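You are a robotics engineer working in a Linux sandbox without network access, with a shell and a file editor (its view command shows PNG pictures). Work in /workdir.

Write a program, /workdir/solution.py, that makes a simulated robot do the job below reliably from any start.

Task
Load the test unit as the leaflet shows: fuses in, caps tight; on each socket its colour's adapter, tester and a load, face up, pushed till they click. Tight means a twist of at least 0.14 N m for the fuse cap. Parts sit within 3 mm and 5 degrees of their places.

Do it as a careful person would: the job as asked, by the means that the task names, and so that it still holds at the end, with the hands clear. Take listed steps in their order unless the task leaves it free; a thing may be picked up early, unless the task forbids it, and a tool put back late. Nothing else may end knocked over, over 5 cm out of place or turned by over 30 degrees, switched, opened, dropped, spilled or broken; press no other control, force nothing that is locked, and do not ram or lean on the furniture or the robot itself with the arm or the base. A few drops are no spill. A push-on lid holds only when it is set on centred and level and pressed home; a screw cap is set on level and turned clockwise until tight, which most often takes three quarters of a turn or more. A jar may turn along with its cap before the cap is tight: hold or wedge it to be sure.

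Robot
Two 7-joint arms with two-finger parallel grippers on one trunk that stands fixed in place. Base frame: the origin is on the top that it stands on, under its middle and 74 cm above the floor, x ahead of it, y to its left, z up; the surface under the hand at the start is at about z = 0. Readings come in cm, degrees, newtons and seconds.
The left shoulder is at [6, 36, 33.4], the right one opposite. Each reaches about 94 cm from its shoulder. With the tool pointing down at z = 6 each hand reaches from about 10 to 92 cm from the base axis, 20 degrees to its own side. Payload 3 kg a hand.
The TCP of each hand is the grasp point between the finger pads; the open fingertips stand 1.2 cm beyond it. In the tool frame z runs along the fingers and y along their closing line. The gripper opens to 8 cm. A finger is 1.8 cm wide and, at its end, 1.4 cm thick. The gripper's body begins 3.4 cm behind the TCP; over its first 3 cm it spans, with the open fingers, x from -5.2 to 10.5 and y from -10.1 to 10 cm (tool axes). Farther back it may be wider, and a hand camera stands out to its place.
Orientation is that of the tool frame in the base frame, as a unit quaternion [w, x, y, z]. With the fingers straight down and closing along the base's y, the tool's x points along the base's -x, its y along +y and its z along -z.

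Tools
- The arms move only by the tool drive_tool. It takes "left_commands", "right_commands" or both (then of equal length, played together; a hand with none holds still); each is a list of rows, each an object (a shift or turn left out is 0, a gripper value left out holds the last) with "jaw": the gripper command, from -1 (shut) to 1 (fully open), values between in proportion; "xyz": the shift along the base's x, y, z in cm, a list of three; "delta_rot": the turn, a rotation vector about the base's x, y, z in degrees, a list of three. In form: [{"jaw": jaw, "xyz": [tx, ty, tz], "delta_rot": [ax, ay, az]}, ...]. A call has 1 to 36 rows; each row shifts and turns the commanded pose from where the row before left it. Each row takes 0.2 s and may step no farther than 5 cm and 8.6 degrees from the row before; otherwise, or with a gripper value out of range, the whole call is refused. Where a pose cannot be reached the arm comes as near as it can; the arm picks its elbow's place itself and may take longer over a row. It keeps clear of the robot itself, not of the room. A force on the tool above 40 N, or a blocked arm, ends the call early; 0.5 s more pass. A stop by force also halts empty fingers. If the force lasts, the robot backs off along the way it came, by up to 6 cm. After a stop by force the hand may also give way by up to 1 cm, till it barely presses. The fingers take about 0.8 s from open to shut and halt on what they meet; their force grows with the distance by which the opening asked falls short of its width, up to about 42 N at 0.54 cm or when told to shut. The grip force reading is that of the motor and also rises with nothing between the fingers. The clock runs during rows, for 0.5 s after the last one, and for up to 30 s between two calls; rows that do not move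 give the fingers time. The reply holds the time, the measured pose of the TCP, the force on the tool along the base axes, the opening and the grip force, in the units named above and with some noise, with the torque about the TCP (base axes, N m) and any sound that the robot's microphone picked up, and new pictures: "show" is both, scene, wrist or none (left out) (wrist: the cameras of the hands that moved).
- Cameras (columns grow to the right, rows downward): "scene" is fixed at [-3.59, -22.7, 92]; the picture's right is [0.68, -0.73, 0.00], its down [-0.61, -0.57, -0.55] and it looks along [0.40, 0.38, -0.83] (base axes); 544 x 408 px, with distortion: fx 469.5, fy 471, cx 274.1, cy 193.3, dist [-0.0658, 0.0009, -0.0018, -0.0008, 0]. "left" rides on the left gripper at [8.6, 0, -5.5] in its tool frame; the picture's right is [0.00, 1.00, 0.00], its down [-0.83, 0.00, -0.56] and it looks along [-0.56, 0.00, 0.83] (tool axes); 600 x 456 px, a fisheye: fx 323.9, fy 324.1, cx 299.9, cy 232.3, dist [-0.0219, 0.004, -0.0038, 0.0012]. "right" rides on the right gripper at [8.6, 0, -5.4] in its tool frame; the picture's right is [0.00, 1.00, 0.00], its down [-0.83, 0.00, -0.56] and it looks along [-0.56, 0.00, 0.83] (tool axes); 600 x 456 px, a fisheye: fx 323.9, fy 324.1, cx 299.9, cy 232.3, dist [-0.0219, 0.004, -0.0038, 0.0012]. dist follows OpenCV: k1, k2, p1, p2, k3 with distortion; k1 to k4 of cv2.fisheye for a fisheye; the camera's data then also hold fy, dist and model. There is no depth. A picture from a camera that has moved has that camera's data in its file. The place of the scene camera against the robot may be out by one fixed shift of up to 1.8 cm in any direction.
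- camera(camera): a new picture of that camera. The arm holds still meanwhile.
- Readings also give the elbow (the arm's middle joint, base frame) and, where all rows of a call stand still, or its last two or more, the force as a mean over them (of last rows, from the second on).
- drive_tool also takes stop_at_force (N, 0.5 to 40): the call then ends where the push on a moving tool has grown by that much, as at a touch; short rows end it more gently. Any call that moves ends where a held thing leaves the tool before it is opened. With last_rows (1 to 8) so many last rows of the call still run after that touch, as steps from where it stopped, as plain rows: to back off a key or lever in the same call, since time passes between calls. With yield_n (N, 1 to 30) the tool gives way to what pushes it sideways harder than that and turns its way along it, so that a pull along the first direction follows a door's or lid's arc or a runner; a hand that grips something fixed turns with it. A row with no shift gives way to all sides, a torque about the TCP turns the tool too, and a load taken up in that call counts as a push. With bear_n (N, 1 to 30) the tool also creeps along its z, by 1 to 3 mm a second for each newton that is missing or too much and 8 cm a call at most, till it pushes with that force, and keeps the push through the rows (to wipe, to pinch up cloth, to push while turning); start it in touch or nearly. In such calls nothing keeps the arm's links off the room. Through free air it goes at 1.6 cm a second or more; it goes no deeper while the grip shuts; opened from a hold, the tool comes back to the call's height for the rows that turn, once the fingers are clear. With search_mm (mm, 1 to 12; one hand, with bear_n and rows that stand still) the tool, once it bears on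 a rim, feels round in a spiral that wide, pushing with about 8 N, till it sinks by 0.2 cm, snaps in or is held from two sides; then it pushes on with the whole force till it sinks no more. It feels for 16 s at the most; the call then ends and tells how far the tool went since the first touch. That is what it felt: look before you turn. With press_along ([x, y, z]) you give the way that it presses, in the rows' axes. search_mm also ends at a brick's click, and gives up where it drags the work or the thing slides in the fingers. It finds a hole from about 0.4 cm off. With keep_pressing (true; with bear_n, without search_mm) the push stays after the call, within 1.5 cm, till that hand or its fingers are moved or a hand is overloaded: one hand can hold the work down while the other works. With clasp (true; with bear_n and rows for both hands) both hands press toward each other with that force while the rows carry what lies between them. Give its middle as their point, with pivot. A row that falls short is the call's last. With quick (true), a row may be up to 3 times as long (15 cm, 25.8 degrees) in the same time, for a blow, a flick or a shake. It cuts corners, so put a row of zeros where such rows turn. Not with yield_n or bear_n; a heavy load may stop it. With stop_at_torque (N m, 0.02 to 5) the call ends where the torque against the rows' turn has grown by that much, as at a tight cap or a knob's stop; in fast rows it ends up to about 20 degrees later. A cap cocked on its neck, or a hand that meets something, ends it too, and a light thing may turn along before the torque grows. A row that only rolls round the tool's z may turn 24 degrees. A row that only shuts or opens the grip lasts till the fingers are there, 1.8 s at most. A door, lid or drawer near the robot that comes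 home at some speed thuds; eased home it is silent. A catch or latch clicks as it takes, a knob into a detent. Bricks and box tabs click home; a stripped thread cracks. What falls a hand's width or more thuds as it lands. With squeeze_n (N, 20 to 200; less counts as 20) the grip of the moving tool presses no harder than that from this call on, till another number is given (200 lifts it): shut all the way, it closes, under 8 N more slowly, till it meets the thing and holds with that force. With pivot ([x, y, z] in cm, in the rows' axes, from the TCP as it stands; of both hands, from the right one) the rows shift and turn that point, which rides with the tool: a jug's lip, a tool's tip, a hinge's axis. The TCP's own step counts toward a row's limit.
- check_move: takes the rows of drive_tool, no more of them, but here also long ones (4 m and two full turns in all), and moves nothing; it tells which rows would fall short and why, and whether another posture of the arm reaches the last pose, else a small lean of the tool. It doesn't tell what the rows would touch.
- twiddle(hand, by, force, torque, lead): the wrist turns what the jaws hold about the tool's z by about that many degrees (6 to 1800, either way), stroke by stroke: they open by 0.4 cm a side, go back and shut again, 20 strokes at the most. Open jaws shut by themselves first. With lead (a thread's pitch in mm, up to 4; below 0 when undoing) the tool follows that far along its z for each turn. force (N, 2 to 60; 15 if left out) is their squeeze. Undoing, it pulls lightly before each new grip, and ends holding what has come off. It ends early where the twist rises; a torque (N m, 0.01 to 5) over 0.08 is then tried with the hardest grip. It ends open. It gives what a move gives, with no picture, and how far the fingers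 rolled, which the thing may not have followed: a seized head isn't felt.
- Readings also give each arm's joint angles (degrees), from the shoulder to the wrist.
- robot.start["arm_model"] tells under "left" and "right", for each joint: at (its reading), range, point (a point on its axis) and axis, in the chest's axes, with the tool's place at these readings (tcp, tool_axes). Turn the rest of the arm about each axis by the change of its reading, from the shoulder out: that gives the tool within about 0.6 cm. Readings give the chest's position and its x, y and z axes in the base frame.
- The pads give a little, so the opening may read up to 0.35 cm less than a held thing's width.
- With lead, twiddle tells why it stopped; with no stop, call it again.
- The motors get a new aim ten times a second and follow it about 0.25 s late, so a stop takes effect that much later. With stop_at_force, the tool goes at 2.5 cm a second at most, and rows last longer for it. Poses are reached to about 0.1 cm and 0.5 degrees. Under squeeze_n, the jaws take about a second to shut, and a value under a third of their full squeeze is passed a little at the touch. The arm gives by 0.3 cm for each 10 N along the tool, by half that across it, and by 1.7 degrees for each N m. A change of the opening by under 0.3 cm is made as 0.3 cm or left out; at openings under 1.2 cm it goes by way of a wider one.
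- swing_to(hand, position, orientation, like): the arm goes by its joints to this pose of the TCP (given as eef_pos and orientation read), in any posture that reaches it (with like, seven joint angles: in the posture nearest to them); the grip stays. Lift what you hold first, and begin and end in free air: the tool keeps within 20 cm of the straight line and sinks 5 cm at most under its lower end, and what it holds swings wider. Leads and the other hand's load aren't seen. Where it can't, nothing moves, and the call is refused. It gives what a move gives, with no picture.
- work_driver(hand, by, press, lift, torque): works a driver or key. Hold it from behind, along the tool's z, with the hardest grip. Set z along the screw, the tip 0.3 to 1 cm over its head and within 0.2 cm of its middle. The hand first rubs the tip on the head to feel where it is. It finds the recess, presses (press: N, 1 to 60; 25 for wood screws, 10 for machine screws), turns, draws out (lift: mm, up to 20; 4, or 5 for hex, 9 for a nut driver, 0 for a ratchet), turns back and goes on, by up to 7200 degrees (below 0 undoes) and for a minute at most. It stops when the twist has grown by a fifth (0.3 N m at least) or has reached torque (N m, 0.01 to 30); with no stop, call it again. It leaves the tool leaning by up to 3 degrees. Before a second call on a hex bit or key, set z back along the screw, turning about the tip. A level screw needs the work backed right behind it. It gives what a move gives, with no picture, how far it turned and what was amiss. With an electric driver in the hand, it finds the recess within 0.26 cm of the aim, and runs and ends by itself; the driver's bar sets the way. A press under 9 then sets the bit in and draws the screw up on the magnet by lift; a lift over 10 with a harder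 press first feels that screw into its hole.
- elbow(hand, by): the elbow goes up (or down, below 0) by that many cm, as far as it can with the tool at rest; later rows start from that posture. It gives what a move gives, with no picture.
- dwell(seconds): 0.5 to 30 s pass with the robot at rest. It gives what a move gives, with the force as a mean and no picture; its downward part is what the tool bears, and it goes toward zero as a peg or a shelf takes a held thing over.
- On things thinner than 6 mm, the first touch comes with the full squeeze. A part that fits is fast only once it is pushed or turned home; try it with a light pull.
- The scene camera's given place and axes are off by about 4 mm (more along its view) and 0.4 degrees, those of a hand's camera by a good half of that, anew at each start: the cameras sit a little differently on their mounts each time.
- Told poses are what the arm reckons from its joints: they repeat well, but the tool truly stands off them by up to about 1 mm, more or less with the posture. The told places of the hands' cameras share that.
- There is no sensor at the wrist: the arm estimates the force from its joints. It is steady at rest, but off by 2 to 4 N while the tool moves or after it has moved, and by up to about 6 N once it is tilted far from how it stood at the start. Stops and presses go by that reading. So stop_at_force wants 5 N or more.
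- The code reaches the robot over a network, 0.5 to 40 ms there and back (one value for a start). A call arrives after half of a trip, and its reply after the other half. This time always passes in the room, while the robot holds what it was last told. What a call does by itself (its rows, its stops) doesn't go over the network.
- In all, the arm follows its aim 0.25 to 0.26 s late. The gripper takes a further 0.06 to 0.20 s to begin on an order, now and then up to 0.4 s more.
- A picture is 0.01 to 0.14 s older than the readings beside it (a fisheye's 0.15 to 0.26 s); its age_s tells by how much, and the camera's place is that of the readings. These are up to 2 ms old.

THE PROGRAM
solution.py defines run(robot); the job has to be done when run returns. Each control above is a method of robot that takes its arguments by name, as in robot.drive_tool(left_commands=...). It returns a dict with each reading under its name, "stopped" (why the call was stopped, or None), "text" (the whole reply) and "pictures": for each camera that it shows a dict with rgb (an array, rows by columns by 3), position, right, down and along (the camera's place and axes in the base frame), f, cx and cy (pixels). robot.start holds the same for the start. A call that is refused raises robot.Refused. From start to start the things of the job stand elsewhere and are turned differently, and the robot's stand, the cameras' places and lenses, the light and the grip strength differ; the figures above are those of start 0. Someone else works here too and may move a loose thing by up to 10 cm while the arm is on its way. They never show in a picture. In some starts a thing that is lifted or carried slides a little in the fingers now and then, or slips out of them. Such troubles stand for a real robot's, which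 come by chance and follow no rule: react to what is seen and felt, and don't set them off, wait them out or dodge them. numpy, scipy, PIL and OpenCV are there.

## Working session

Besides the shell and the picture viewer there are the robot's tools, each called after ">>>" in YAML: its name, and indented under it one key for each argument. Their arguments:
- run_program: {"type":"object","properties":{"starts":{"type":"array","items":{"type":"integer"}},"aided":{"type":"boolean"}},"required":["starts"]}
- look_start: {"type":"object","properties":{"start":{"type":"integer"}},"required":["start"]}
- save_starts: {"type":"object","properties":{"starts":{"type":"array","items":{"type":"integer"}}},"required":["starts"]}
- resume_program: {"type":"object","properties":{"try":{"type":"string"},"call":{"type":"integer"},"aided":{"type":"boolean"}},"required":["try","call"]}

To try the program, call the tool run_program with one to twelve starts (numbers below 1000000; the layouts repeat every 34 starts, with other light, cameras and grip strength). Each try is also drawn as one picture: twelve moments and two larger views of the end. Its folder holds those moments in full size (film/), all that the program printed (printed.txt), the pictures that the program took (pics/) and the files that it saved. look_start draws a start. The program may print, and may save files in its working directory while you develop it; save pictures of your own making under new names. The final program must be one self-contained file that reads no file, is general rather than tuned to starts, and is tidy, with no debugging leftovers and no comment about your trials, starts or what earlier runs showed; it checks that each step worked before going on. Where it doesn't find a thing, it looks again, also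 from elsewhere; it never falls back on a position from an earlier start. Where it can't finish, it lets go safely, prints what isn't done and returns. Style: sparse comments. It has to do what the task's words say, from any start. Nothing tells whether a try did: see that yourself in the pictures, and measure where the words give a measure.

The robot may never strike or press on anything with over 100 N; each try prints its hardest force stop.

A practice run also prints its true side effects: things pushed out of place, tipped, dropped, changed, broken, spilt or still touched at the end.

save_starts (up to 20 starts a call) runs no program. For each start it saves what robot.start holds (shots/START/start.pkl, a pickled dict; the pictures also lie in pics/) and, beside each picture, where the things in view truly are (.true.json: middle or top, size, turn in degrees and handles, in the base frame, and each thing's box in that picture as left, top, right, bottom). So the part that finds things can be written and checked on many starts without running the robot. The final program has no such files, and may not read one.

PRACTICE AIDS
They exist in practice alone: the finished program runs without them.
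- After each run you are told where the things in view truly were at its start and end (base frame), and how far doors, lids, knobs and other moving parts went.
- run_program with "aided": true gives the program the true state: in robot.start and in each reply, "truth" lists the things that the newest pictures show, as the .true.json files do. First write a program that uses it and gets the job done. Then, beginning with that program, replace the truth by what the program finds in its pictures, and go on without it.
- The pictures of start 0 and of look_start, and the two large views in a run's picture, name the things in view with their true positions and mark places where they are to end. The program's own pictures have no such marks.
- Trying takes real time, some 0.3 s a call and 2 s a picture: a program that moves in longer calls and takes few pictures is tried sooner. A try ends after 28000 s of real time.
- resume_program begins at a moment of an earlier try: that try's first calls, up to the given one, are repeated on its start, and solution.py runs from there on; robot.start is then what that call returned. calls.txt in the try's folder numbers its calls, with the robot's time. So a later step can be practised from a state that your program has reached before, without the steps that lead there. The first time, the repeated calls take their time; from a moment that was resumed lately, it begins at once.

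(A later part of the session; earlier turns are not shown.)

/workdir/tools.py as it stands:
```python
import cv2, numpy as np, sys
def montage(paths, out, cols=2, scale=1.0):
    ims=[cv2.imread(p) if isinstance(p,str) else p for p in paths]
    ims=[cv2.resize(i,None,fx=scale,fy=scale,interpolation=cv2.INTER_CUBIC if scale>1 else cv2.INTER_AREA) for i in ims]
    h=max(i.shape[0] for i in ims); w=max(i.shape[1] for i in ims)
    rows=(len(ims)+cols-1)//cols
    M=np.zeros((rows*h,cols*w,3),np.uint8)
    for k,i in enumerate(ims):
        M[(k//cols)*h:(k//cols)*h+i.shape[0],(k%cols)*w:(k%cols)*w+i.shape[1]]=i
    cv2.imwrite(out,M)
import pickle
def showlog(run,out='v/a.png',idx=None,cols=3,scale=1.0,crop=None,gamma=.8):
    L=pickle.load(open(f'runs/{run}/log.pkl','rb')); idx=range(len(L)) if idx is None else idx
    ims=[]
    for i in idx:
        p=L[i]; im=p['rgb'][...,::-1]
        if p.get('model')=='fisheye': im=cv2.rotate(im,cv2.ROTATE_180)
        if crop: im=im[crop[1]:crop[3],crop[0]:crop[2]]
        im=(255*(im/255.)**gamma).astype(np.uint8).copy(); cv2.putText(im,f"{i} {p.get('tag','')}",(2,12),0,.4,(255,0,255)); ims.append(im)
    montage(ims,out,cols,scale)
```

```bash
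cd /workdir; cat src/b_view.py src/c_shape.py
```

```text
class View:
    """A picture, white-balanced, with its camera and a mask of the pixels that the hand leaves free."""

    def __init__(self, picture, opening=8.0, mount=Frame()):
        self.told = Frame(picture["position"], np.transpose([picture[k] for k in ("right", "down", "along")]))
        self.camera = self.told @ mount
        self.focal = np.array([picture["f"], picture["fy"]])
        self.centre = np.array([picture["cx"], picture["cy"]])
        self.dist = picture["dist"]
        self.fisheye = picture["model"] == "fisheye"
        rgb = picture["rgb"].astype(np.float32)
        self.free = self.hand_mask(rgb.shape[:2], opening)
        table = self.pixel(grid(np.arange(8, 62), np.arange(-70, 70), [0])[:, :, 0])
        table = self.sample(rgb, table)[self.sees(table)]
        table = table[(np.ptp(table, axis=1) < 0.3 * table.max(1)) & (table.min(1) > 40)]
        if len(table) > 50:
            rgb *= 140 / np.median(table.mean(1)) / np.median(table / table.mean(1, keepdims=True), 0)
        self.rgb = cv2.GaussianBlur(rgb, (0, 0), 0.6)
        self.maps = {}

    def pixel(self, points, camera=None):
        return self.lens((camera or self.camera).local(points))

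    def lens(self, points):
        k, xy, depth = self.dist, points[..., :2], points[..., 2]
        radius = np.sqrt(xy[..., 0] ** 2 + xy[..., 1] ** 2) + 1e-9
        if self.fisheye:
            a = np.arctan2(radius, depth)
            scale = a * (1 + a * a * (k[0] + a * a * (k[1] + a * a * (k[2] + a * a * k[3])))) / radius
        else:
            a = np.minimum(radius / np.maximum(depth, 1e-3), 1.5)
            scale = a * (1 + a * a * (k[0] + a * a * k[1])) / radius
        return xy * scale[..., None] * self.focal + self.centre

    def hand_mask(self, shape, opening):
        """2 where the hand leaves the view free, 1 at the fingers and 0 elsewhere."""
        free = np.full(shape, 2, np.uint8)
        if self.fisheye:
            camera = Frame(CAMERA_IN_TOOL, turn("y", -34.25) @ turn("z", 90))
            for low, high in hand_boxes(opening)[:4]:
                box = grid(*[np.linspace(a - 0.1, b + 0.1, 7) for a, b in zip(low, high)]).reshape(-1, 3)
                cv2.fillConvexPoly(free, cv2.convexHull(self.pixel(box, camera).astype(np.int32)), 1)
            edge = self.pixel(np.linspace((1.5, -14, -3.3), (1.5, 14, -3.3), 30), camera)
            cv2.fillPoly(free, [np.vstack([edge, [[900, 900], [-300, 900]]]).astype(np.int32)], 0)
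            rows, columns = np.indices(shape)
            free[np.hypot(columns - self.centre[0], rows - self.centre[1]) > 335] = 0
        free[[0, 1, -2, -1]] = free[:, [0, 1, -2, -1]] = 0
        return free

    def sees(self, pixels, level=2):
        return self.sample(self.free, pixels) >= level

    def colour(self, name):
        """How much each pixel has the named colour, from 0 to 255."""
        if not self.maps:
            hue, saturation, value = cv2.split(cv2.cvtColor(self.rgb, cv2.COLOR_RGB2HSV))
            saturation *= value / (value + 8)
            maps = {key: ramp(saturation, 0.3, 0.5) * ramp(abs(wrap(hue - middle)), 1.5 * width, width)
                    for key, (middle, width) in HUES.items()}
            maps["dark"] = ramp(value, 120, 45) * ramp(saturation, 0.5, 0.35)
            grey = cv2.GaussianBlur(self.rgb.mean(2), (0, 0), 1)
            around = np.min([cv2.dilate(grey, cv2.circle(np.zeros((2 * r + 1,) * 2, np.uint8), (r, r), r, 1))
                             for r in (7, 10, 13)], 0)
            maps["glint"] = ramp(grey / (around + 1), 1.0, 1.15) * ramp(saturation, 0.3, 0.2) * ramp(grey, 80, 120)
            around = np.float32(cv2.medianBlur(np.uint8(grey.clip(0, 255)), 27))
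            maps["plain"] = ramp(value, 40, 60) * ramp(saturation, 0.35, 0.22)
            maps["speck"] = ramp(abs(grey - around) / (around + 20), 0.03, 0.15) * maps["plain"]
            maps["bare"] = ramp(saturation, 0.2, 0.12) * ramp(abs(value - 130), 60, 45) * (1 - maps["speck"])
            self.maps = {key: np.uint8(255 * image) for key, image in maps.items()}
        return self.maps[name]

    @staticmethod
    def sample(image, pixels):
        if not pixels.size:
            return np.zeros(pixels.shape[:-1] + image.shape[2:], image.dtype)
        flat = np.float32(pixels).reshape(-1, pixels.shape[-2], 2)
        return cv2.remap(image, flat, None, cv2.INTER_LINEAR).reshape(pixels.shape[:-1] + image.shape[2:])


def hand_boxes(opening):
    """The hand as boxes (low and high corner) in tool axes: fingers, body, block and camera."""
    half, boxes = opening / 2, []
    for side in (-1, 1):
        for inner, outer, back, front, x in ((0, 1.4, -1.0, 1.2, 0.9), (0.8, 2.6, -3.4, -1.0, 1.1)):
            ys = sorted((side * (half + inner), side * (half + outer)))
            boxes.append(((-x, ys[0], back), (x, ys[1], front)))
    return boxes + [((-1.6, -10.1, -5.4), (1.6, 10.1, -3.4)), ((-2.6, -10.1, -10.4), (2.6, 10.1, -5.4)),
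                    ((-5.2, -1.5, -9.0), (-2.6, 1.5, -4.8)), ((7.0, -1.5, -8.2), (11.0, 1.5, -4.1)),
                    ((2.6, -1.5, -9.4), (7.0, 1.5, -6.6))]


def plan_view(views, name, points):
    """The mean of a colour map over the views that see the given points; near views count more."""
    total, weights = 0, 1e-3
    for view in views:
        pixels = view.pixel(points)
        weight = np.float32(view.sees(pixels) * (900 / ((points - view.camera.origin) ** 2).sum(-1)) ** 1.5)
        total, weights = total + view.sample(view.colour(name), pixels) * weight, weights + weight
    return total / (255 * weights)


def stamp(boxes, yaw, cell):
    """A kernel that takes the weighted means over boxes (weight, x0, x1, y0, y1), turned by yaw."""
    n = int(max(np.hypot(max(-x0, x1), max(-y0, y1)) for _, x0, x1, y0, y1 in boxes) / cell) + 1
    x, y = np.moveaxis(grid(*[np.arange(-n, n + 1) * cell] * 2) @ turn("z", yaw)[:2, :2], -1, 0)
    kernel = np.zeros(x.shape, np.float32)
    for weight, x0, x1, y0, y1 in boxes:
        inside = ramp(np.minimum.reduce([x - x0, x1 - x, y - y0, y1 - y]), -cell / 2, cell / 2)
        kernel += weight * inside / inside.sum()
    return kernel


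# The colour patch on each socket and the label behind each holder: x from, x to, half width, height.
UNIT_MARKS = ((0.22, 1.66, 2.485, 5.32), (6.56, 7.94, 2.82, 5.82))


def find_unit(views):
    """The unit's rough frame from its eight colour marks, and a score up to 1."""
    cell = 0.4
    xs, ys = np.arange(20, 75, cell), np.arange(-70, 70, cell)
    best = (0, None)
    for view in views:
        layers = [[plan_view([view], name, grid(xs, ys, [z])[:, :, 0]) for name in COLOURS] for *_, z in UNIT_MARKS]
        for yaw in range(-30, 31, 3):
            score = 0
            for maps, (x0, x1, half, _) in zip(layers, UNIT_MARKS):
                for layer, y in zip(maps, CHANNEL_Y):
                    boxes = [(1, x0, x1, y - half, y + half), (-0.5, x1 + 0.6, x1 + 2.4, y - half, y + half),
                             (-0.5, x0 - 2.4, x0 - 0.6, y - half, y + half)]
                    score = score + ramp(cv2.filter2D(layer, -1, stamp(boxes, yaw, cell)), 0, 1) / 8
            i, j = np.unravel_index(score.argmax(), score.shape)
            if score[i, j] > best[0]:
                best = (score[i, j], Frame.flat(xs[i], ys[j], 0, yaw))
    return best


# What is larger inside an outline than outside, as weights of red, green and blue; "any" has no sign.
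SIGNALS = {"red": (1, -0.5, -0.5), "yellow": (0.5, 0.5, -1), "green": (-0.5, 1, -0.5), "blue": (-0.5, -0.5, 1),
           "gold": (0.7, 0.3, -1), "dark": (-0.33, -0.33, -0.33), "any": (0.33, 0.33, 0.33)}


class Shape:
    """Points on a thing's edges. An edge shows when just one of the two faces beside it is turned to the camera."""

    def __init__(self):
        self.samples, self.signless = np.zeros((0, 6, 3)), np.zeros(0, bool)

    def edge(self, a, b, faces, inside, signal, at=None):
        a, b = np.array(a, float), np.array(b, float)
        count = max(1, round(np.linalg.norm(b - a) / 0.3))
        at = np.linspace(0, 1, count + 2)[1:-1] if at is None else at
        rows = [(a + t * (b - a), unit_vector(b - a), *faces, inside, SIGNALS[signal]) for t in at]
        self.samples = np.concatenate([self.samples, rows])
        self.signless = np.r_[self.signless, [signal == "any"] * len(rows)]
        return self

    def mark(self, low, high, normal, signal, sign=1):
        """A flat rectangle on a face; with sign -1 the signal lies round it."""
        first, second = np.flatnonzero(np.equal(normal, 0))
        corners = np.array([low, low, high, high], float)
        corners[1, first], corners[3, first] = high[first], low[first]
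        for a, b in zip(corners, np.roll(corners, -1, 0)):
            middle = (a + b) / 2
            self.edge(a, b, (normal, (0, 0, 0)), middle + sign * (corners.mean(0) - middle), signal)
        return self

    def prism(self, section, axis, low, high, signal, ends=("solid", "solid")):
        """A convex body along an axis. An end is solid, a border to another colour, or left out."""
        along, ring = np.eye(3)[axis], np.insert(section, axis, 0, 1)
        after = np.roll(ring, -1, 0)
        normals = unit_vector(np.cross(after - ring, along))
        normals *= np.sign((normals * ring).sum(1))[:, None]
        middle = along * (low + high) / 2
        for a, b, before, normal in zip(ring, after, np.roll(normals, 1, 0), normals):
            self.edge(a + low * along, a + high * along, (before, normal), middle, signal)
            for end, place, sign in zip(ends, (low, high), (-1, 1)):
                if end:
                    face, inside = (sign * along, middle) if end == "solid" else ((0, 0, 0), (a + b) / 2 + middle)
                    self.edge(a + place * along, b + place * along, (normal, face), inside, signal)
        return self

    def match(self, view, frame, reach, level):
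        """Looks across each edge that should show for the step in the picture that belongs to it."""
        points, tangents, first, second, inside, weights = np.moveaxis(self.samples, 1, 0)
        sight = frame.local((0, 0, 0)) - points
        pixels = view.lens(frame(points))
        shows = (((first * sight).sum(1) > 0) != ((second * sight).sum(1) > 0)) & view.sees(pixels, level)
        points, pixels, weights, signless = points[shows], pixels[shows], weights[shows], self.signless[shows]
        across = unit_vector(view.lens(frame(points + 0.01 * tangents[shows])) - pixels)[:, ::-1] * (1, -1)
        across *= np.where(((view.lens(frame(inside[shows])) - pixels) * across).sum(1) < 0, -1, 1)[:, None]
        offsets = np.arange(-reach - 1.5, reach + 1.6, 0.5)
        line = view.sample(view.rgb, pixels[:, None] + offsets[:, None] * across[:, None])
        signal, light = (line * weights[:, None]).sum(2), line.mean(2)
        step = signal[:, 4:] - signal[:, :-4]
        step[signless] = abs(step[signless])
        before, peak, after, offsets = step[:, :-2], step[:, 1:-1], step[:, 2:], offsets[3:-3]
        contrast = peak / (light[:, 3:-3] + 25) * ((peak >= before) & (peak > after))
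        best = np.arange(len(points)), (np.sqrt(contrast.clip(0)) / (1 + (offsets / reach) ** 2)).argmax(1)
        before, peak, after = before[best], peak[best], after[best]
        offset = offsets[best[1]] + 0.25 * (before - after) / np.minimum(before - 2 * peak + after, -1e-6)
        trust = ramp(contrast[best], 0.015, 0.06)
        return points, across, pixels + (offset * (trust > 0))[:, None] * across, trust


def fit(shape, views, place, spread, reaches=(6, 3, 2), level=2, start=None):
    """Fits a shape's edges to the views. place(step, view) is its frame in the camera's axes.

    Returns the step, which is expected to lie within the spread, and the share of edges that were found.
    """
    step, spread = np.zeros(len(spread)) if start is None else np.array(start, float), np.array(spread, float)
    for reach in reaches:
        found = [shape.match(view, place(step, view), reach, level) for view in views]
        trust = np.concatenate([match[3] for match in found])
        if len(trust) < 12:
            return step, 0.0

        def misses(step):
            return np.concatenate([((view.lens(place(step, view)(points)) - target) * across).sum(1)
                                   for view, (points, across, target, _) in zip(views, found)])

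        miss = misses(step)
        slopes = np.transpose([(misses(step + 1e-3 * d) - miss) * 1e3 for d in np.diag(spread)])
        change = np.zeros(len(step))
        for _ in range(5):
            weighted = slopes.T * trust / (1 + ((miss + slopes @ change) / (0.3 * reach)) ** 2) / 2
            change = -np.linalg.solve(weighted @ slopes + np.eye(len(step)), weighted @ miss + step / spread)
        step = step + change * spread
    return step, float(np.mean(trust * ramp(abs(miss + slopes @ change), 1.6, 0.8)))


def rounded(half_width, half_height, radius):
    angles = np.radians(np.arange(4)[:, None] * 90 + np.linspace(0, 90, 4 if radius else 1)).ravel()
    middles = np.repeat([(1, 1), (-1, 1), (-1, -1), (1, -1)], len(angles) // 4, 0)
    return middles * (half_width - radius, half_height - radius) + radius * np.c_[np.cos(angles), np.sin(angles)]


def circle(radius):
    angles = np.radians(np.arange(0, 360, 15))
    return radius * np.c_[np.cos(angles), np.sin(angles)]


def unit_shape(channels=range(4)):
    shape = Shape()
    for channel, (x0, x1, half, z) in itertools.product(channels, UNIT_MARKS):
        y = CHANNEL_Y[channel]
        shape.mark((x0, y - half, z), (x1, y + half, z), (0, 0, 1), COLOURS[channel])
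    return shape


def pad_shape():
    shape = Shape()
    for side in (-1, 1):
        inner, outer = 4.1 * side, 4.97 * side
        corners = [(-1.07, inner, -0.43), (-1.07, outer, -0.43), (0.9, outer, -0.43), (0.9, outer, 0.98),
                   (0.9, inner, 0.98)]
        for a, b in zip(corners, corners[1:]):
            shape.edge(a, b, ((1, 0, 0), (0, 0, 0)), (0.9, inner, -0.2), "dark", np.linspace(0.2, 0.8, 6))
    return shape


def calibrate(views, unit):
    """The unit's frame, the error of the camera's mount and the support for both.

    The open finger pads tell where the camera sits; the unit, seen from several sides, tells how it is turned.
    """
    def pads(step, view):
        return view.told.nudged(step).inverse() @ view.tool

    def camera(step, view):
        return view.tool.nudged([0, 0, 0, *step[4:]]) @ pads(seat, view).inverse()

    def marks(step, view):
        return camera(step, view).inverse() @ unit.nudged([*step[:3], 0, 0, step[3]])

    shape, spread = pad_shape(), (0.25, 0.25, 0.35, 0.2, 0.2, 0.2)
    tries = [fit(shape, views[::3], pads, spread, (10, 6, 4), 1, np.r_[offset * (0.4, 0.4, 0.7), 0, 0, 0])
             for offset in grid(*[(-1, 0, 1)] * 3).reshape(-1, 3)]
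    seat, sure = fit(shape, views, pads, spread, (4, 3), 1, max(tries, key=lambda found: found[1])[0])
    step, support = fit(unit_shape(), views, marks, (1, 1, 0.03, 2, 0.2, 0.2, 0.03), (14, 8, 4, 3, 2))
    mount = views[0].told.inverse() @ camera(step, views[0])
    return Frame.flat(*unit(step[:3])[:2], 0, unit.yaw + step[3]), mount, min(sure, support)


def fit_flat(shape, views, frame, spread=(0.5, 0.5, 0.1, 10), reaches=(6, 3, 2), level=2):
    """Fits a thing that stands level, by x, y, z and yaw."""
    def moved(step):
        return frame.nudged([*step[:3], 0, 0, step[3]])

    step, support = fit(shape, views, lambda step, view: view.camera.inverse() @ moved(step), spread, reaches, level)
    return moved(step), support
```

```bash
cd /workdir; cat src/d_parts.py src/e_room.py; cat ld.py
```

```text
# Plugs lie along x with the origin in the front face; fuses and caps stand along z on their origin.
# size: the body as low and high corner. nose: the plug's length. grip: the TCP in the part's axes.
Kind = collections.namedtuple("Kind", "size nose grip squeeze")
KINDS = {
    "fuse": Kind(((-0.5, -0.5, 0), (0.5, 0.5, 3.8)), 0, (0, 0, 3.4), 20),
    "cap": Kind(((-1.4, -1.4, 0), (1.4, 1.4, 2.8)), 0, (0, 0, 2.4), 42),
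    "adapter": Kind(((-5.0, -2.2, -1.4), (0, 2.2, 1.4)), 1.6, (-3.3, 0, 0.5), 200),
    "tester": Kind(((-5.5, -1.2, -0.8), (0, 1.2, 0.8)), 1.2, (-3.5, 0, 0.6), 200),
    "load": Kind(((-4.0, -1.4, -1.0), (0, 1.4, 1.0)), 1.2, (-2.4, 0, 0.5), 200),
}


@functools.cache
def part_shape(kind, colour):
    shape, rear = Shape(), (-1, 0, 0)
    if kind == "fuse":
        return shape.prism(circle(0.48), 2, 0, 3.75, "any")
    if kind == "cap":
        return shape.prism(circle(1.41), 2, 0, 2.7, "dark")
    if kind == "adapter":
        section = rounded(2.155, 1.385, 0.42)
        shape.prism(section, 0, -3.73, 0, colour, ("border", "solid"))
        shape.prism(section, 0, -4.93, -3.73, "any", ("solid", None))
        return shape.mark((-4.93, -0.64, -0.16), (-4.93, 0.64, 0.25), rear, "dark")
    if kind == "tester":
        shape.prism(rounded(1.166, 0.765, 0.16), 0, -5.5, 0, colour)
        shape.mark((-4.34, -0.83, 0.765), (-0.96, 0.83, 0.765), (0, 0, 1), colour, -1)
        return shape.mark((-5.5, -0.63, -0.18), (-5.5, 0.63, 0.23), rear, colour, -1)
    return shape.prism(rounded(1.384, 0.975, 0), 0, -4.07, 0, "gold")


def skin(low, high, spacing):
    points = grid(*[np.linspace(a, b, int((b - a) / spacing) + 2) for a, b in zip(low, high)]).reshape(-1, 3)
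    return points[((points == low) | (points == high)).any(1)]


def box_distance(points, frame, low, high, radius=0.0):
    """The signed distance to a box whose upright edges are rounded."""
    x, y, z = (abs(frame.local(points) - np.add(low, high) / 2) - np.subtract(high, low) / 2 + (radius, radius, 0)).T
    side = np.hypot(x.clip(0), y.clip(0)) + np.maximum(x, y).clip(None, 0) - radius
    return np.hypot(side.clip(0), z.clip(0)) + np.maximum(side, z).clip(None, 0)


class Part:
    def __init__(self, kind, colour, frame, score=0.0):
        self.kind, self.colour, self.frame, self.score = kind, colour, frame, score
        self.size, self.nose, self.grip, self.squeeze = KINDS[kind]
        self.shape, self.centre = part_shape(kind, colour), np.mean(self.size, 0)

    @property
    def middle(self):
        return self.frame(self.centre)

    @property
    def points(self):
        """Points on its surface, in its own axes."""
        return skin(self.size[0], np.add(self.size[1], (self.nose, 0, 0)), 0.8)

    def distance(self, points):
        if not self.nose:
            return box_distance(points, self.frame, *self.size, self.size[1][0])
        half = self.size[1][1] / 2
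        return np.minimum(box_distance(points, self.frame, *self.size),
                          box_distance(points, self.frame, (0, -half, -0.3), (self.nose, half, 0.3)))

    def settled(self, yaw):
        """Puts the part on the table or on a sheet that lies there; a round one gets the given yaw."""
        x, y, z = self.frame.origin
        floor = -self.size[0][2]
        self.frame = Frame.flat(x, y, np.clip(z, floor, floor + 0.2), self.frame.yaw if self.nose else yaw)
        return self

    def __str__(self):
        return f"{self.colour or ''} {self.kind}".strip()


def block(length, width, gap, weight):
    """A stamp for a filled rectangle with nothing round it."""
    x, y = length / 2, width / 2
    rim = [(-x, x, y + gap, y + gap + 0.7), (-x, x, -y - gap - 0.7, -y - gap),
           (x + gap, x + gap + 0.7, -y, y), (-x - gap - 0.7, -x - gap, -y, y)]
    return [(1, 0.2 - x, x - 0.2, 0.2 - y, y - 0.2)] + [(-weight / 4, *box) for box in rim]


def blobs(views, kind, colour, xs, ys, cell):
    """Per place on the table, how much it looks like the middle of a part, and at which yaw."""
    def layer(name, *heights):
        return np.min([plan_view(views, name, grid(xs, ys, [z])[:, :, 0]) for z in heights], 0)

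    if kind == "fuse":
        image, boxes = layer("speck", 0.5, 1.2, 2.6, 3.4) + layer("glint", 3.8), block(0.9, 0.9, 0.5, 0.9)
    elif kind == "cap":
        image, boxes = layer("dark", 0.6, 2.6), block(2.3, 2.3, 0.35, 0.9)
    elif kind == "adapter":
        image, boxes = layer(colour, 2.9), block(3.7, 4.3, 0.4, 1.6)
    elif kind == "tester":
        image, boxes = layer(colour, 1.6), block(5.7, 2.6, 0.4, 1.2) + [(-0.6, -1.25, 1.25, -0.5, 0.5)]
    else:
        image, boxes = layer("gold", 1.6), block(4.0, 2.8, 0.4, 1.6)
    scores = np.array([cv2.filter2D(image, -1, stamp(boxes, yaw, cell))
                       for yaw in range(0, 180 if KINDS[kind].nose else 1, 10)])
    return scores.max(0), 10 * scores.argmax(0)


def shows_plug(views, frame):
    """How well the tip of a USB plug shows in front of a part."""
    tip, corners = Shape(), [(0.5, -0.6, 0.22), (1.2, -0.6, 0.22), (1.2, 0.6, 0.22), (0.5, 0.6, 0.22)]
    for a, b in zip(corners, corners[1:]):
        tip.edge(a, b, ((0, 0, 1), (0, 0, 0)), (0.8, 0, 0.22), "any", (0.2, 0.4, 0.6, 0.8))
    return fit_flat(tip, views, frame, (0.1, 0.05, 0.05, 1), (2, 2))[1]


def shows_glass(views, frame):
    """How much a rod looks like a fuse: pale, warmer in tone than what lies beside it, and standing free."""
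    marks = []
    for view in views:
        side = unit_vector(np.cross(view.camera.origin - frame.origin, frame.axes[:, 2]))
        axis = frame(np.outer(np.linspace(0.5, 3.5, 7), (0, 0, 1)))
        pixels = view.pixel(axis[:, None] + np.outer((-1.1, -0.85, -0.2, 0.2, 0.85, 1.1), side))
        left, rod, right = view.sample(view.rgb, pixels).reshape(7, 3, 2, 3).mean(2).transpose(1, 0, 2)
        warmth = [(strip[:, 0] - strip[:, 2]) / (strip.mean(1) + 20) for strip in (left, rod, right)]
        warm = ramp(warmth[1] - np.maximum(warmth[0], warmth[2]), 0, 0.04)
        alone = ramp(abs(left - right).mean(1) / (rod.mean(1) + 20), 0.25, 0.05)
        pale = view.sample(view.colour("plain"), pixels)[:, 2:4].mean(1) / 255
        marks += list(((warm + alone) / 2 + (pale - 1))[view.sees(pixels).all(1)])
    return np.mean(marks or [0])


def find_parts(views, kind, colour, low, high):
    """The parts of a kind between two corners of the table, likeliest first."""
    cell, (size, nose, *_) = 0.25, KINDS[kind]
    xs, ys = (np.arange(a, b, cell) for a, b in zip(low, high))
    strength, yaws = blobs(views, kind, colour, xs, ys, cell)
    peaks = np.argwhere((strength == ndimage.maximum_filter(strength, 7)) & (strength > 0.08))
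    peaks = sorted(peaks, key=lambda peak: -strength[tuple(peak)])[:{"fuse": 80, "cap": 24, "load": 8}.get(kind, 3)]
    found = []
    for i, j in peaks:
        place = np.array([xs[i], ys[j], -size[0][2]])
        near = [view for view in views if view.sees(view.pixel(place[None]))[0]]
        near = sorted(near, key=lambda view: np.linalg.norm(view.camera.origin - place))[:5]
        tries = []
        for flip in range(0, 360, {"adapter": 90, "tester": 180, "load": 180}.get(kind, 360)) if near else ():
            front = 1.85 if kind == "adapter" else -np.mean(size, 0)[0]
            frame = Frame.flat(*place, yaws[i, j] + flip) @ Frame((front, 0, 0))
            frame, score = fit_flat(part_shape(kind, colour), near, frame, (0.5, 0.5, 0.1, 8),
                                    (14, 9, 5, 3, 2) if kind == "cap" else (7, 4, 3, 2))
            if kind == "fuse":
                score = 0.6 * score + 0.4 * shows_glass(near, frame) + 0.1 * plan_view(near, "glint", frame([[0, 0, 3.8]]))[0]
            plug = shows_plug(near, frame) if kind in ("tester", "load") else 0
            tries.append((score + plug, Part(kind, colour, frame, score * ramp(strength[i, j], -0.1, 0.2))))
        found += [max(tries, key=lambda one: one[0])[1]] if tries else []
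    parts = []
    for part in sorted(found, key=lambda part: -part.score):
        if all(np.linalg.norm(part.middle - other.middle) > 1.8 * size[1][1] for other in parts):
            parts.append(part)
    return parts


def height_map(views, xs, ys):
    """How high things stand on the table: at a thing's own height, its edges fall together in all views."""
    def sights(z):
        points = np.float32(grid(xs, ys, [z])[:, :, 0])
        for view in views:
            pixels, near = view.pixel(points), 1100 / ((points - view.camera.origin) ** 2).sum(-1)
            yield pixels, np.float32(cv2.erode(np.uint8(view.sees(pixels)), np.ones((3, 3))) * np.minimum(1, near ** 2))

    levels, layers = np.arange(0, 13, 0.6), []
    best = [np.zeros(view.free.shape, np.float32) for view in views]
    for z in levels:
        seen, total, alone = list(sights(z)), 0, 0
        for view, (pixels, weight) in zip(views, seen):
            image = np.log(cv2.GaussianBlur(view.sample(view.rgb, pixels), (0, 0), 0.7) + 25)
            slope = np.dstack([cv2.Sobel(image, -1, 1, 0), cv2.Sobel(image, -1, 0, 1)])
            slope *= (weight / np.sqrt((slope ** 2).sum(2) + 1))[..., None]
            total, alone = total + slope, alone + (slope ** 2).sum(2)
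        pairs = sum(weight for _, weight in seen) ** 2 - sum(weight ** 2 for _, weight in seen)
        layers.append(cv2.GaussianBlur(((total ** 2).sum(2) - alone) / (pairs + 0.3), (0, 0), 1))
        for image, (pixels, weight) in zip(best, seen):
            some = (weight > 0) & (layers[-1] > 0.1)
            np.maximum.at(image, tuple(np.int32(pixels[some] + 0.5).T[::-1]), layers[-1][some])
    best, height = [cv2.dilate(image, np.ones((3, 3))) for image in best], np.zeros(layers[0].shape)
    for z, layer in zip(levels, layers):
        seen = list(sights(z))
        rival = sum(weight * View.sample(image, pixels) for image, (pixels, weight) in zip(best, seen))
        height[layer > np.maximum(0.35, 0.9 * rival / (sum(weight for _, weight in seen) + 1e-3))] = z
    return height


@functools.cache
def hand_points(opening):
    finger = skin((-0.9, 0, -3.4), (0.9, 1.4, 1.2), 0.4)
    finger[:, 1] += opening / 2 + 0.58 * (-0.6 - finger[:, 2]).clip(0)
    body = [skin(low, high, 0.8 if high[2] > -5 else 1.7) for low, high in hand_boxes(opening)[4:]]
    wrist = [np.insert(circle(4.8), 2, z, 1) for z in np.arange(-26, -10, 2)]
    return np.vstack([finger, finger * (1, -1, 1), *body, *wrist])


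def risk(gaps):
    return np.sum(12 * np.exp(-gaps.clip(0) / 0.12) + 2 * np.exp(-gaps / 0.5) + 0.3 * np.exp(-gaps / 2))


class Room:
    """What the hand has to keep clear of: the parts, and a distance field of all that stays where it is."""
    CELL = np.array([0.35, 0.35, 0.7])

    def __init__(self, unit, arms):
        self.unit, self.loose, self.fitted = unit, [], {}
        self.low = unit.origin + (-48, -54, 0)
        self.xs, self.ys, self.zs = map(np.arange, self.low, unit.origin + (26, 54, 37), self.CELL)
        self.table = grid(self.xs, self.ys, [0]).reshape(-1, 3)
        slope = unit @ Frame((6.5, 0, 0), turn("y", 31))
        boxes = [(unit, (0, -13.95, 0), (2, 13.95, 5.35)), (unit, (2, -15.5, 0), (8.4, 15.5, 5.85)),  # the unit
                 (unit, (9, -22.3, 0), (30, 22.3, 5.8)), (slope, (0, -21.7, 6.5), (30, 21.7, 37)),  # its leaflet
                 (slope, (0.9, -90, 0), (30, -38.7, 37)), (slope, (0.5, 43.7, 0), (30, 90, 37)),  # the stands beside it
                 (Frame(), (-6.5, -6.5, 0), (6.5, 6.5, 4), 6.5), (Frame(), (-4, -4, 0), (4, 4, 90), 4)]  # the post
        boxes += [(Frame.flat(*arm.shoulder[:2]), (-7.3, -7.3, 0), (7.3, 7.3, 40), 7.3) for arm in arms]
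        self.fixed = np.array([np.float32(np.min([box_distance(self.table + (0, 0, z), *box) for box in boxes], 0))
                               for z in self.zs]).T.reshape(len(self.xs), len(self.ys), -1)
        self.field, self.bare = self.fixed.copy(), None

    @property
    def parts(self):
        return self.loose + list(self.fitted.values())

    def map_clutter(self, views):
        """Maps what stands on the table besides the known things, and how far the table is bare."""
        height = height_map(views, self.xs, self.ys)
        bare = plan_view(views, "bare", self.table.reshape(*height.shape, 3)) > 0.6
        known = self.fixed[:, :, 3] < 2.5
        for part in self.parts:
            known |= part.distance(self.table + (0, 0, part.middle[2])).reshape(bare.shape) < 1.2
        self.bare = ndimage.distance_transform_edt(ndimage.binary_closing(bare | known, iterations=2), self.CELL[0])
        height[bare | known | (height < 1)] = 0
        for top, least in ((8, 150), (3.3, 40)):  # small, tall patches are mismatches
            patches = ndimage.label(height > top)[0]
            height[(patches > 0) & (np.bincount(patches.ravel())[patches] < least)] = 0
        height = ndimage.rank_filter(height, -5, 3)
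        self.field[:] = self.fixed
        for top in np.unique(height)[1:]:
            beside = ndimage.distance_transform_edt(height < top, self.CELL[0]) - 0.5
            for level, z in enumerate(self.zs):
                distance = np.hypot(beside.clip(0), z - top - 0.2) if z > top + 0.2 else beside
                self.field[:, :, level] = np.minimum(self.field[:, :, level], distance)

    def has_place_for(self, part):
        """Whether a part that seems to be there would stand free of the unit and the other parts."""
        middle = part.middle[None]
        clear = ndimage.map_coordinates(self.fixed, self.cells(middle), order=1, mode="nearest")[0] > -1.5 * (not part.nose)
        return clear and all(other.distance(middle * (1, 1, 0) + (0, 0, other.middle[2]))[0] > 0.3 for other in self.parts)

    def cells(self, points):
        return ((points - self.low) / self.CELL).T

    def clearance(self, points):
        return ndimage.map_coordinates(self.field, self.cells(points), order=1, mode="nearest")

    def gaps(self, points, parts):
        """The least distance of the points to the things that stay, and to each part that is near."""
        gaps, points = [self.clearance(points).min() - 0.1], points[points[:, 2] < 11]
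        for part in parts if len(points) else ():
            near = abs(points - part.middle).max(1) < 6
            if near.any():
                gaps.append(part.distance(points[near]).min())
        return np.array(gaps)


import glob,sys,types
def source(): return ''.join(open(f).read() for f in sorted(glob.glob('/workdir/src/*.py')))
open('/workdir/built.py','w').write(source())
sys.path.insert(0,'/workdir')
from built import *
import pickle,time,json
from tools import montage
np.set_printoptions(precision=2,suppress=True,linewidth=200)
def rec(run):
    f=open(glob.glob(f'/workdir/runs/{run}*/rec.pkl')[0] if '_' not in run else f'/workdir/runs/{run}/rec.pkl','rb'); out=[]
    while True:
        try: n,k,d=pickle.load(f)
        except EOFError: return out
        for p in (d.get('pictures') or {}).values(): p['rgb']=cv2.imdecode(p['rgb'],1)
        out.append((n,k,d))
def pics(R): return [p for n,k,d in R if n=='camera' for p in d['pictures'].values()]
def show(v,rot=True):
    im=np.uint8(np.clip(v.rgb*(.6+.2*v.free[...,None]),0,255))[...,::-1]
    return cv2.rotate(im,cv2.ROTATE_180) if rot else im.copy()
def truths(R,upto=None):
    T={}
    for n,k,d in R[:upto]:
        for t in d.get('truth') or []: T[(t['name'],tuple(t['centre']))]=t
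    return list(T.values())
def survey(run,n=9):
    R=rec(run); idx=[i for i,r in enumerate(R) if r[0]=='camera'][:n]
    V=[]
    for i in idx:
        h=R[i][1]['camera']; d=[x[2] for x in R[:i] if 'time' in x[2]][-1]; w,x,y,z=d[h+'_orientation']
        v=View(R[i][2]['pictures'][h],d[h+'_grip_width']); v.tool=Frame(d[h+'_eef_pos'],Rotation.from_quat([x,y,z,w]).as_matrix()); V.append(v)
    return V,truths(R,idx[-1]+1),R
RUNS=sorted([p.split('/')[-2] for p in glob.glob('/workdir/runs/02[4567]*/rec.pkl')],key=lambda r:int(r.split('start')[1]))
def looks(run,skip=9):
    R=rec(run); last=R[0][2]; out=[]
    for i,(n,k,d) in enumerate(R):
        if 'time' in d: last=d
        if n=='camera':
            h=k['camera']; w,x,y,z=last[h+'_orientation']
            out.append((d['pictures'][h],Frame(last[h+'_eef_pos'],Rotation.from_quat([x,y,z,w]).as_matrix()),last[h+'_grip_width'],last.get('truth')))
    return out[skip:]

def calibrated(run):
    V,T,R=survey(run)
    y=min((20,-20,30),key=lambda y:abs(y-np.mean([t['centre'][1] for t in T if t['name']=='power adapter'])+23.5))
    u,m,sup=calibrate(V,Frame.flat(45.3,y+.3))
    for v in V: v.camera=v.told@m
    return V,T,u,m,sup
def overlay(v,shape,F,level=2,k=3,crop=True,reach=3,pad=25):
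    "F in camera axes"
    P,A,Tg,w=shape.match(v,F,reach,level); px=v.lens(F(P))
    im=cv2.resize(np.uint8(255*np.clip(v.rgb/230,0,1)**.7)[...,::-1],None,fx=k,fy=k,interpolation=cv2.INTER_CUBIC)
    for p,t in zip(px,w): cv2.circle(im,tuple(np.int32((p+.5)*k).tolist()),1,(255,0,255) if t>.5 else (255,255,0),-1)
    if crop and len(px):
        a=np.int32(np.maximum(px.min(0)-pad,0)*k); b=np.int32((px.max(0)+pad)*k); im=im[a[1]:b[1],a[0]:b[0]]
    return cv2.rotate(im,cv2.ROTATE_180)
def R_(n): return [r for r in RUNS if r.endswith('start%d'%n)][0]
def ortho(V,lo,hi,z,cell=.1):
    P=grid(np.arange(lo[0],hi[0],cell),np.arange(lo[1],hi[1],cell),[z])[:,:,0]; tot=0; W=1e-3
    for v in V:
        px=v.pixel(P); w=v.sees(px)*(900/((P-v.camera.origin)**2).sum(-1))**3; tot=tot+v.sample(v.rgb,px)*w[...,None]; W=W+w
    return np.uint8(np.clip(tot/W[...,None]*1.2,0,255))[::-1,::-1,::-1].copy()
def draw(im,p,hi,cell=.1,col=(255,0,255),txt=''):
    (x0,y0,_),(x1,y1,_)=p.size; Q=p.frame([(x0,y0,0),(x1,y0,0),(x1+p.nose,0,0),(x1,y1,0),(x0,y1,0)])[:,:2]
    q=np.int32((np.array(hi)-Q)[:,::-1]/cell); cv2.polylines(im,[q],True,col,1); cv2.putText(im,txt,tuple(q.max(0).tolist()),0,.4,col)
```

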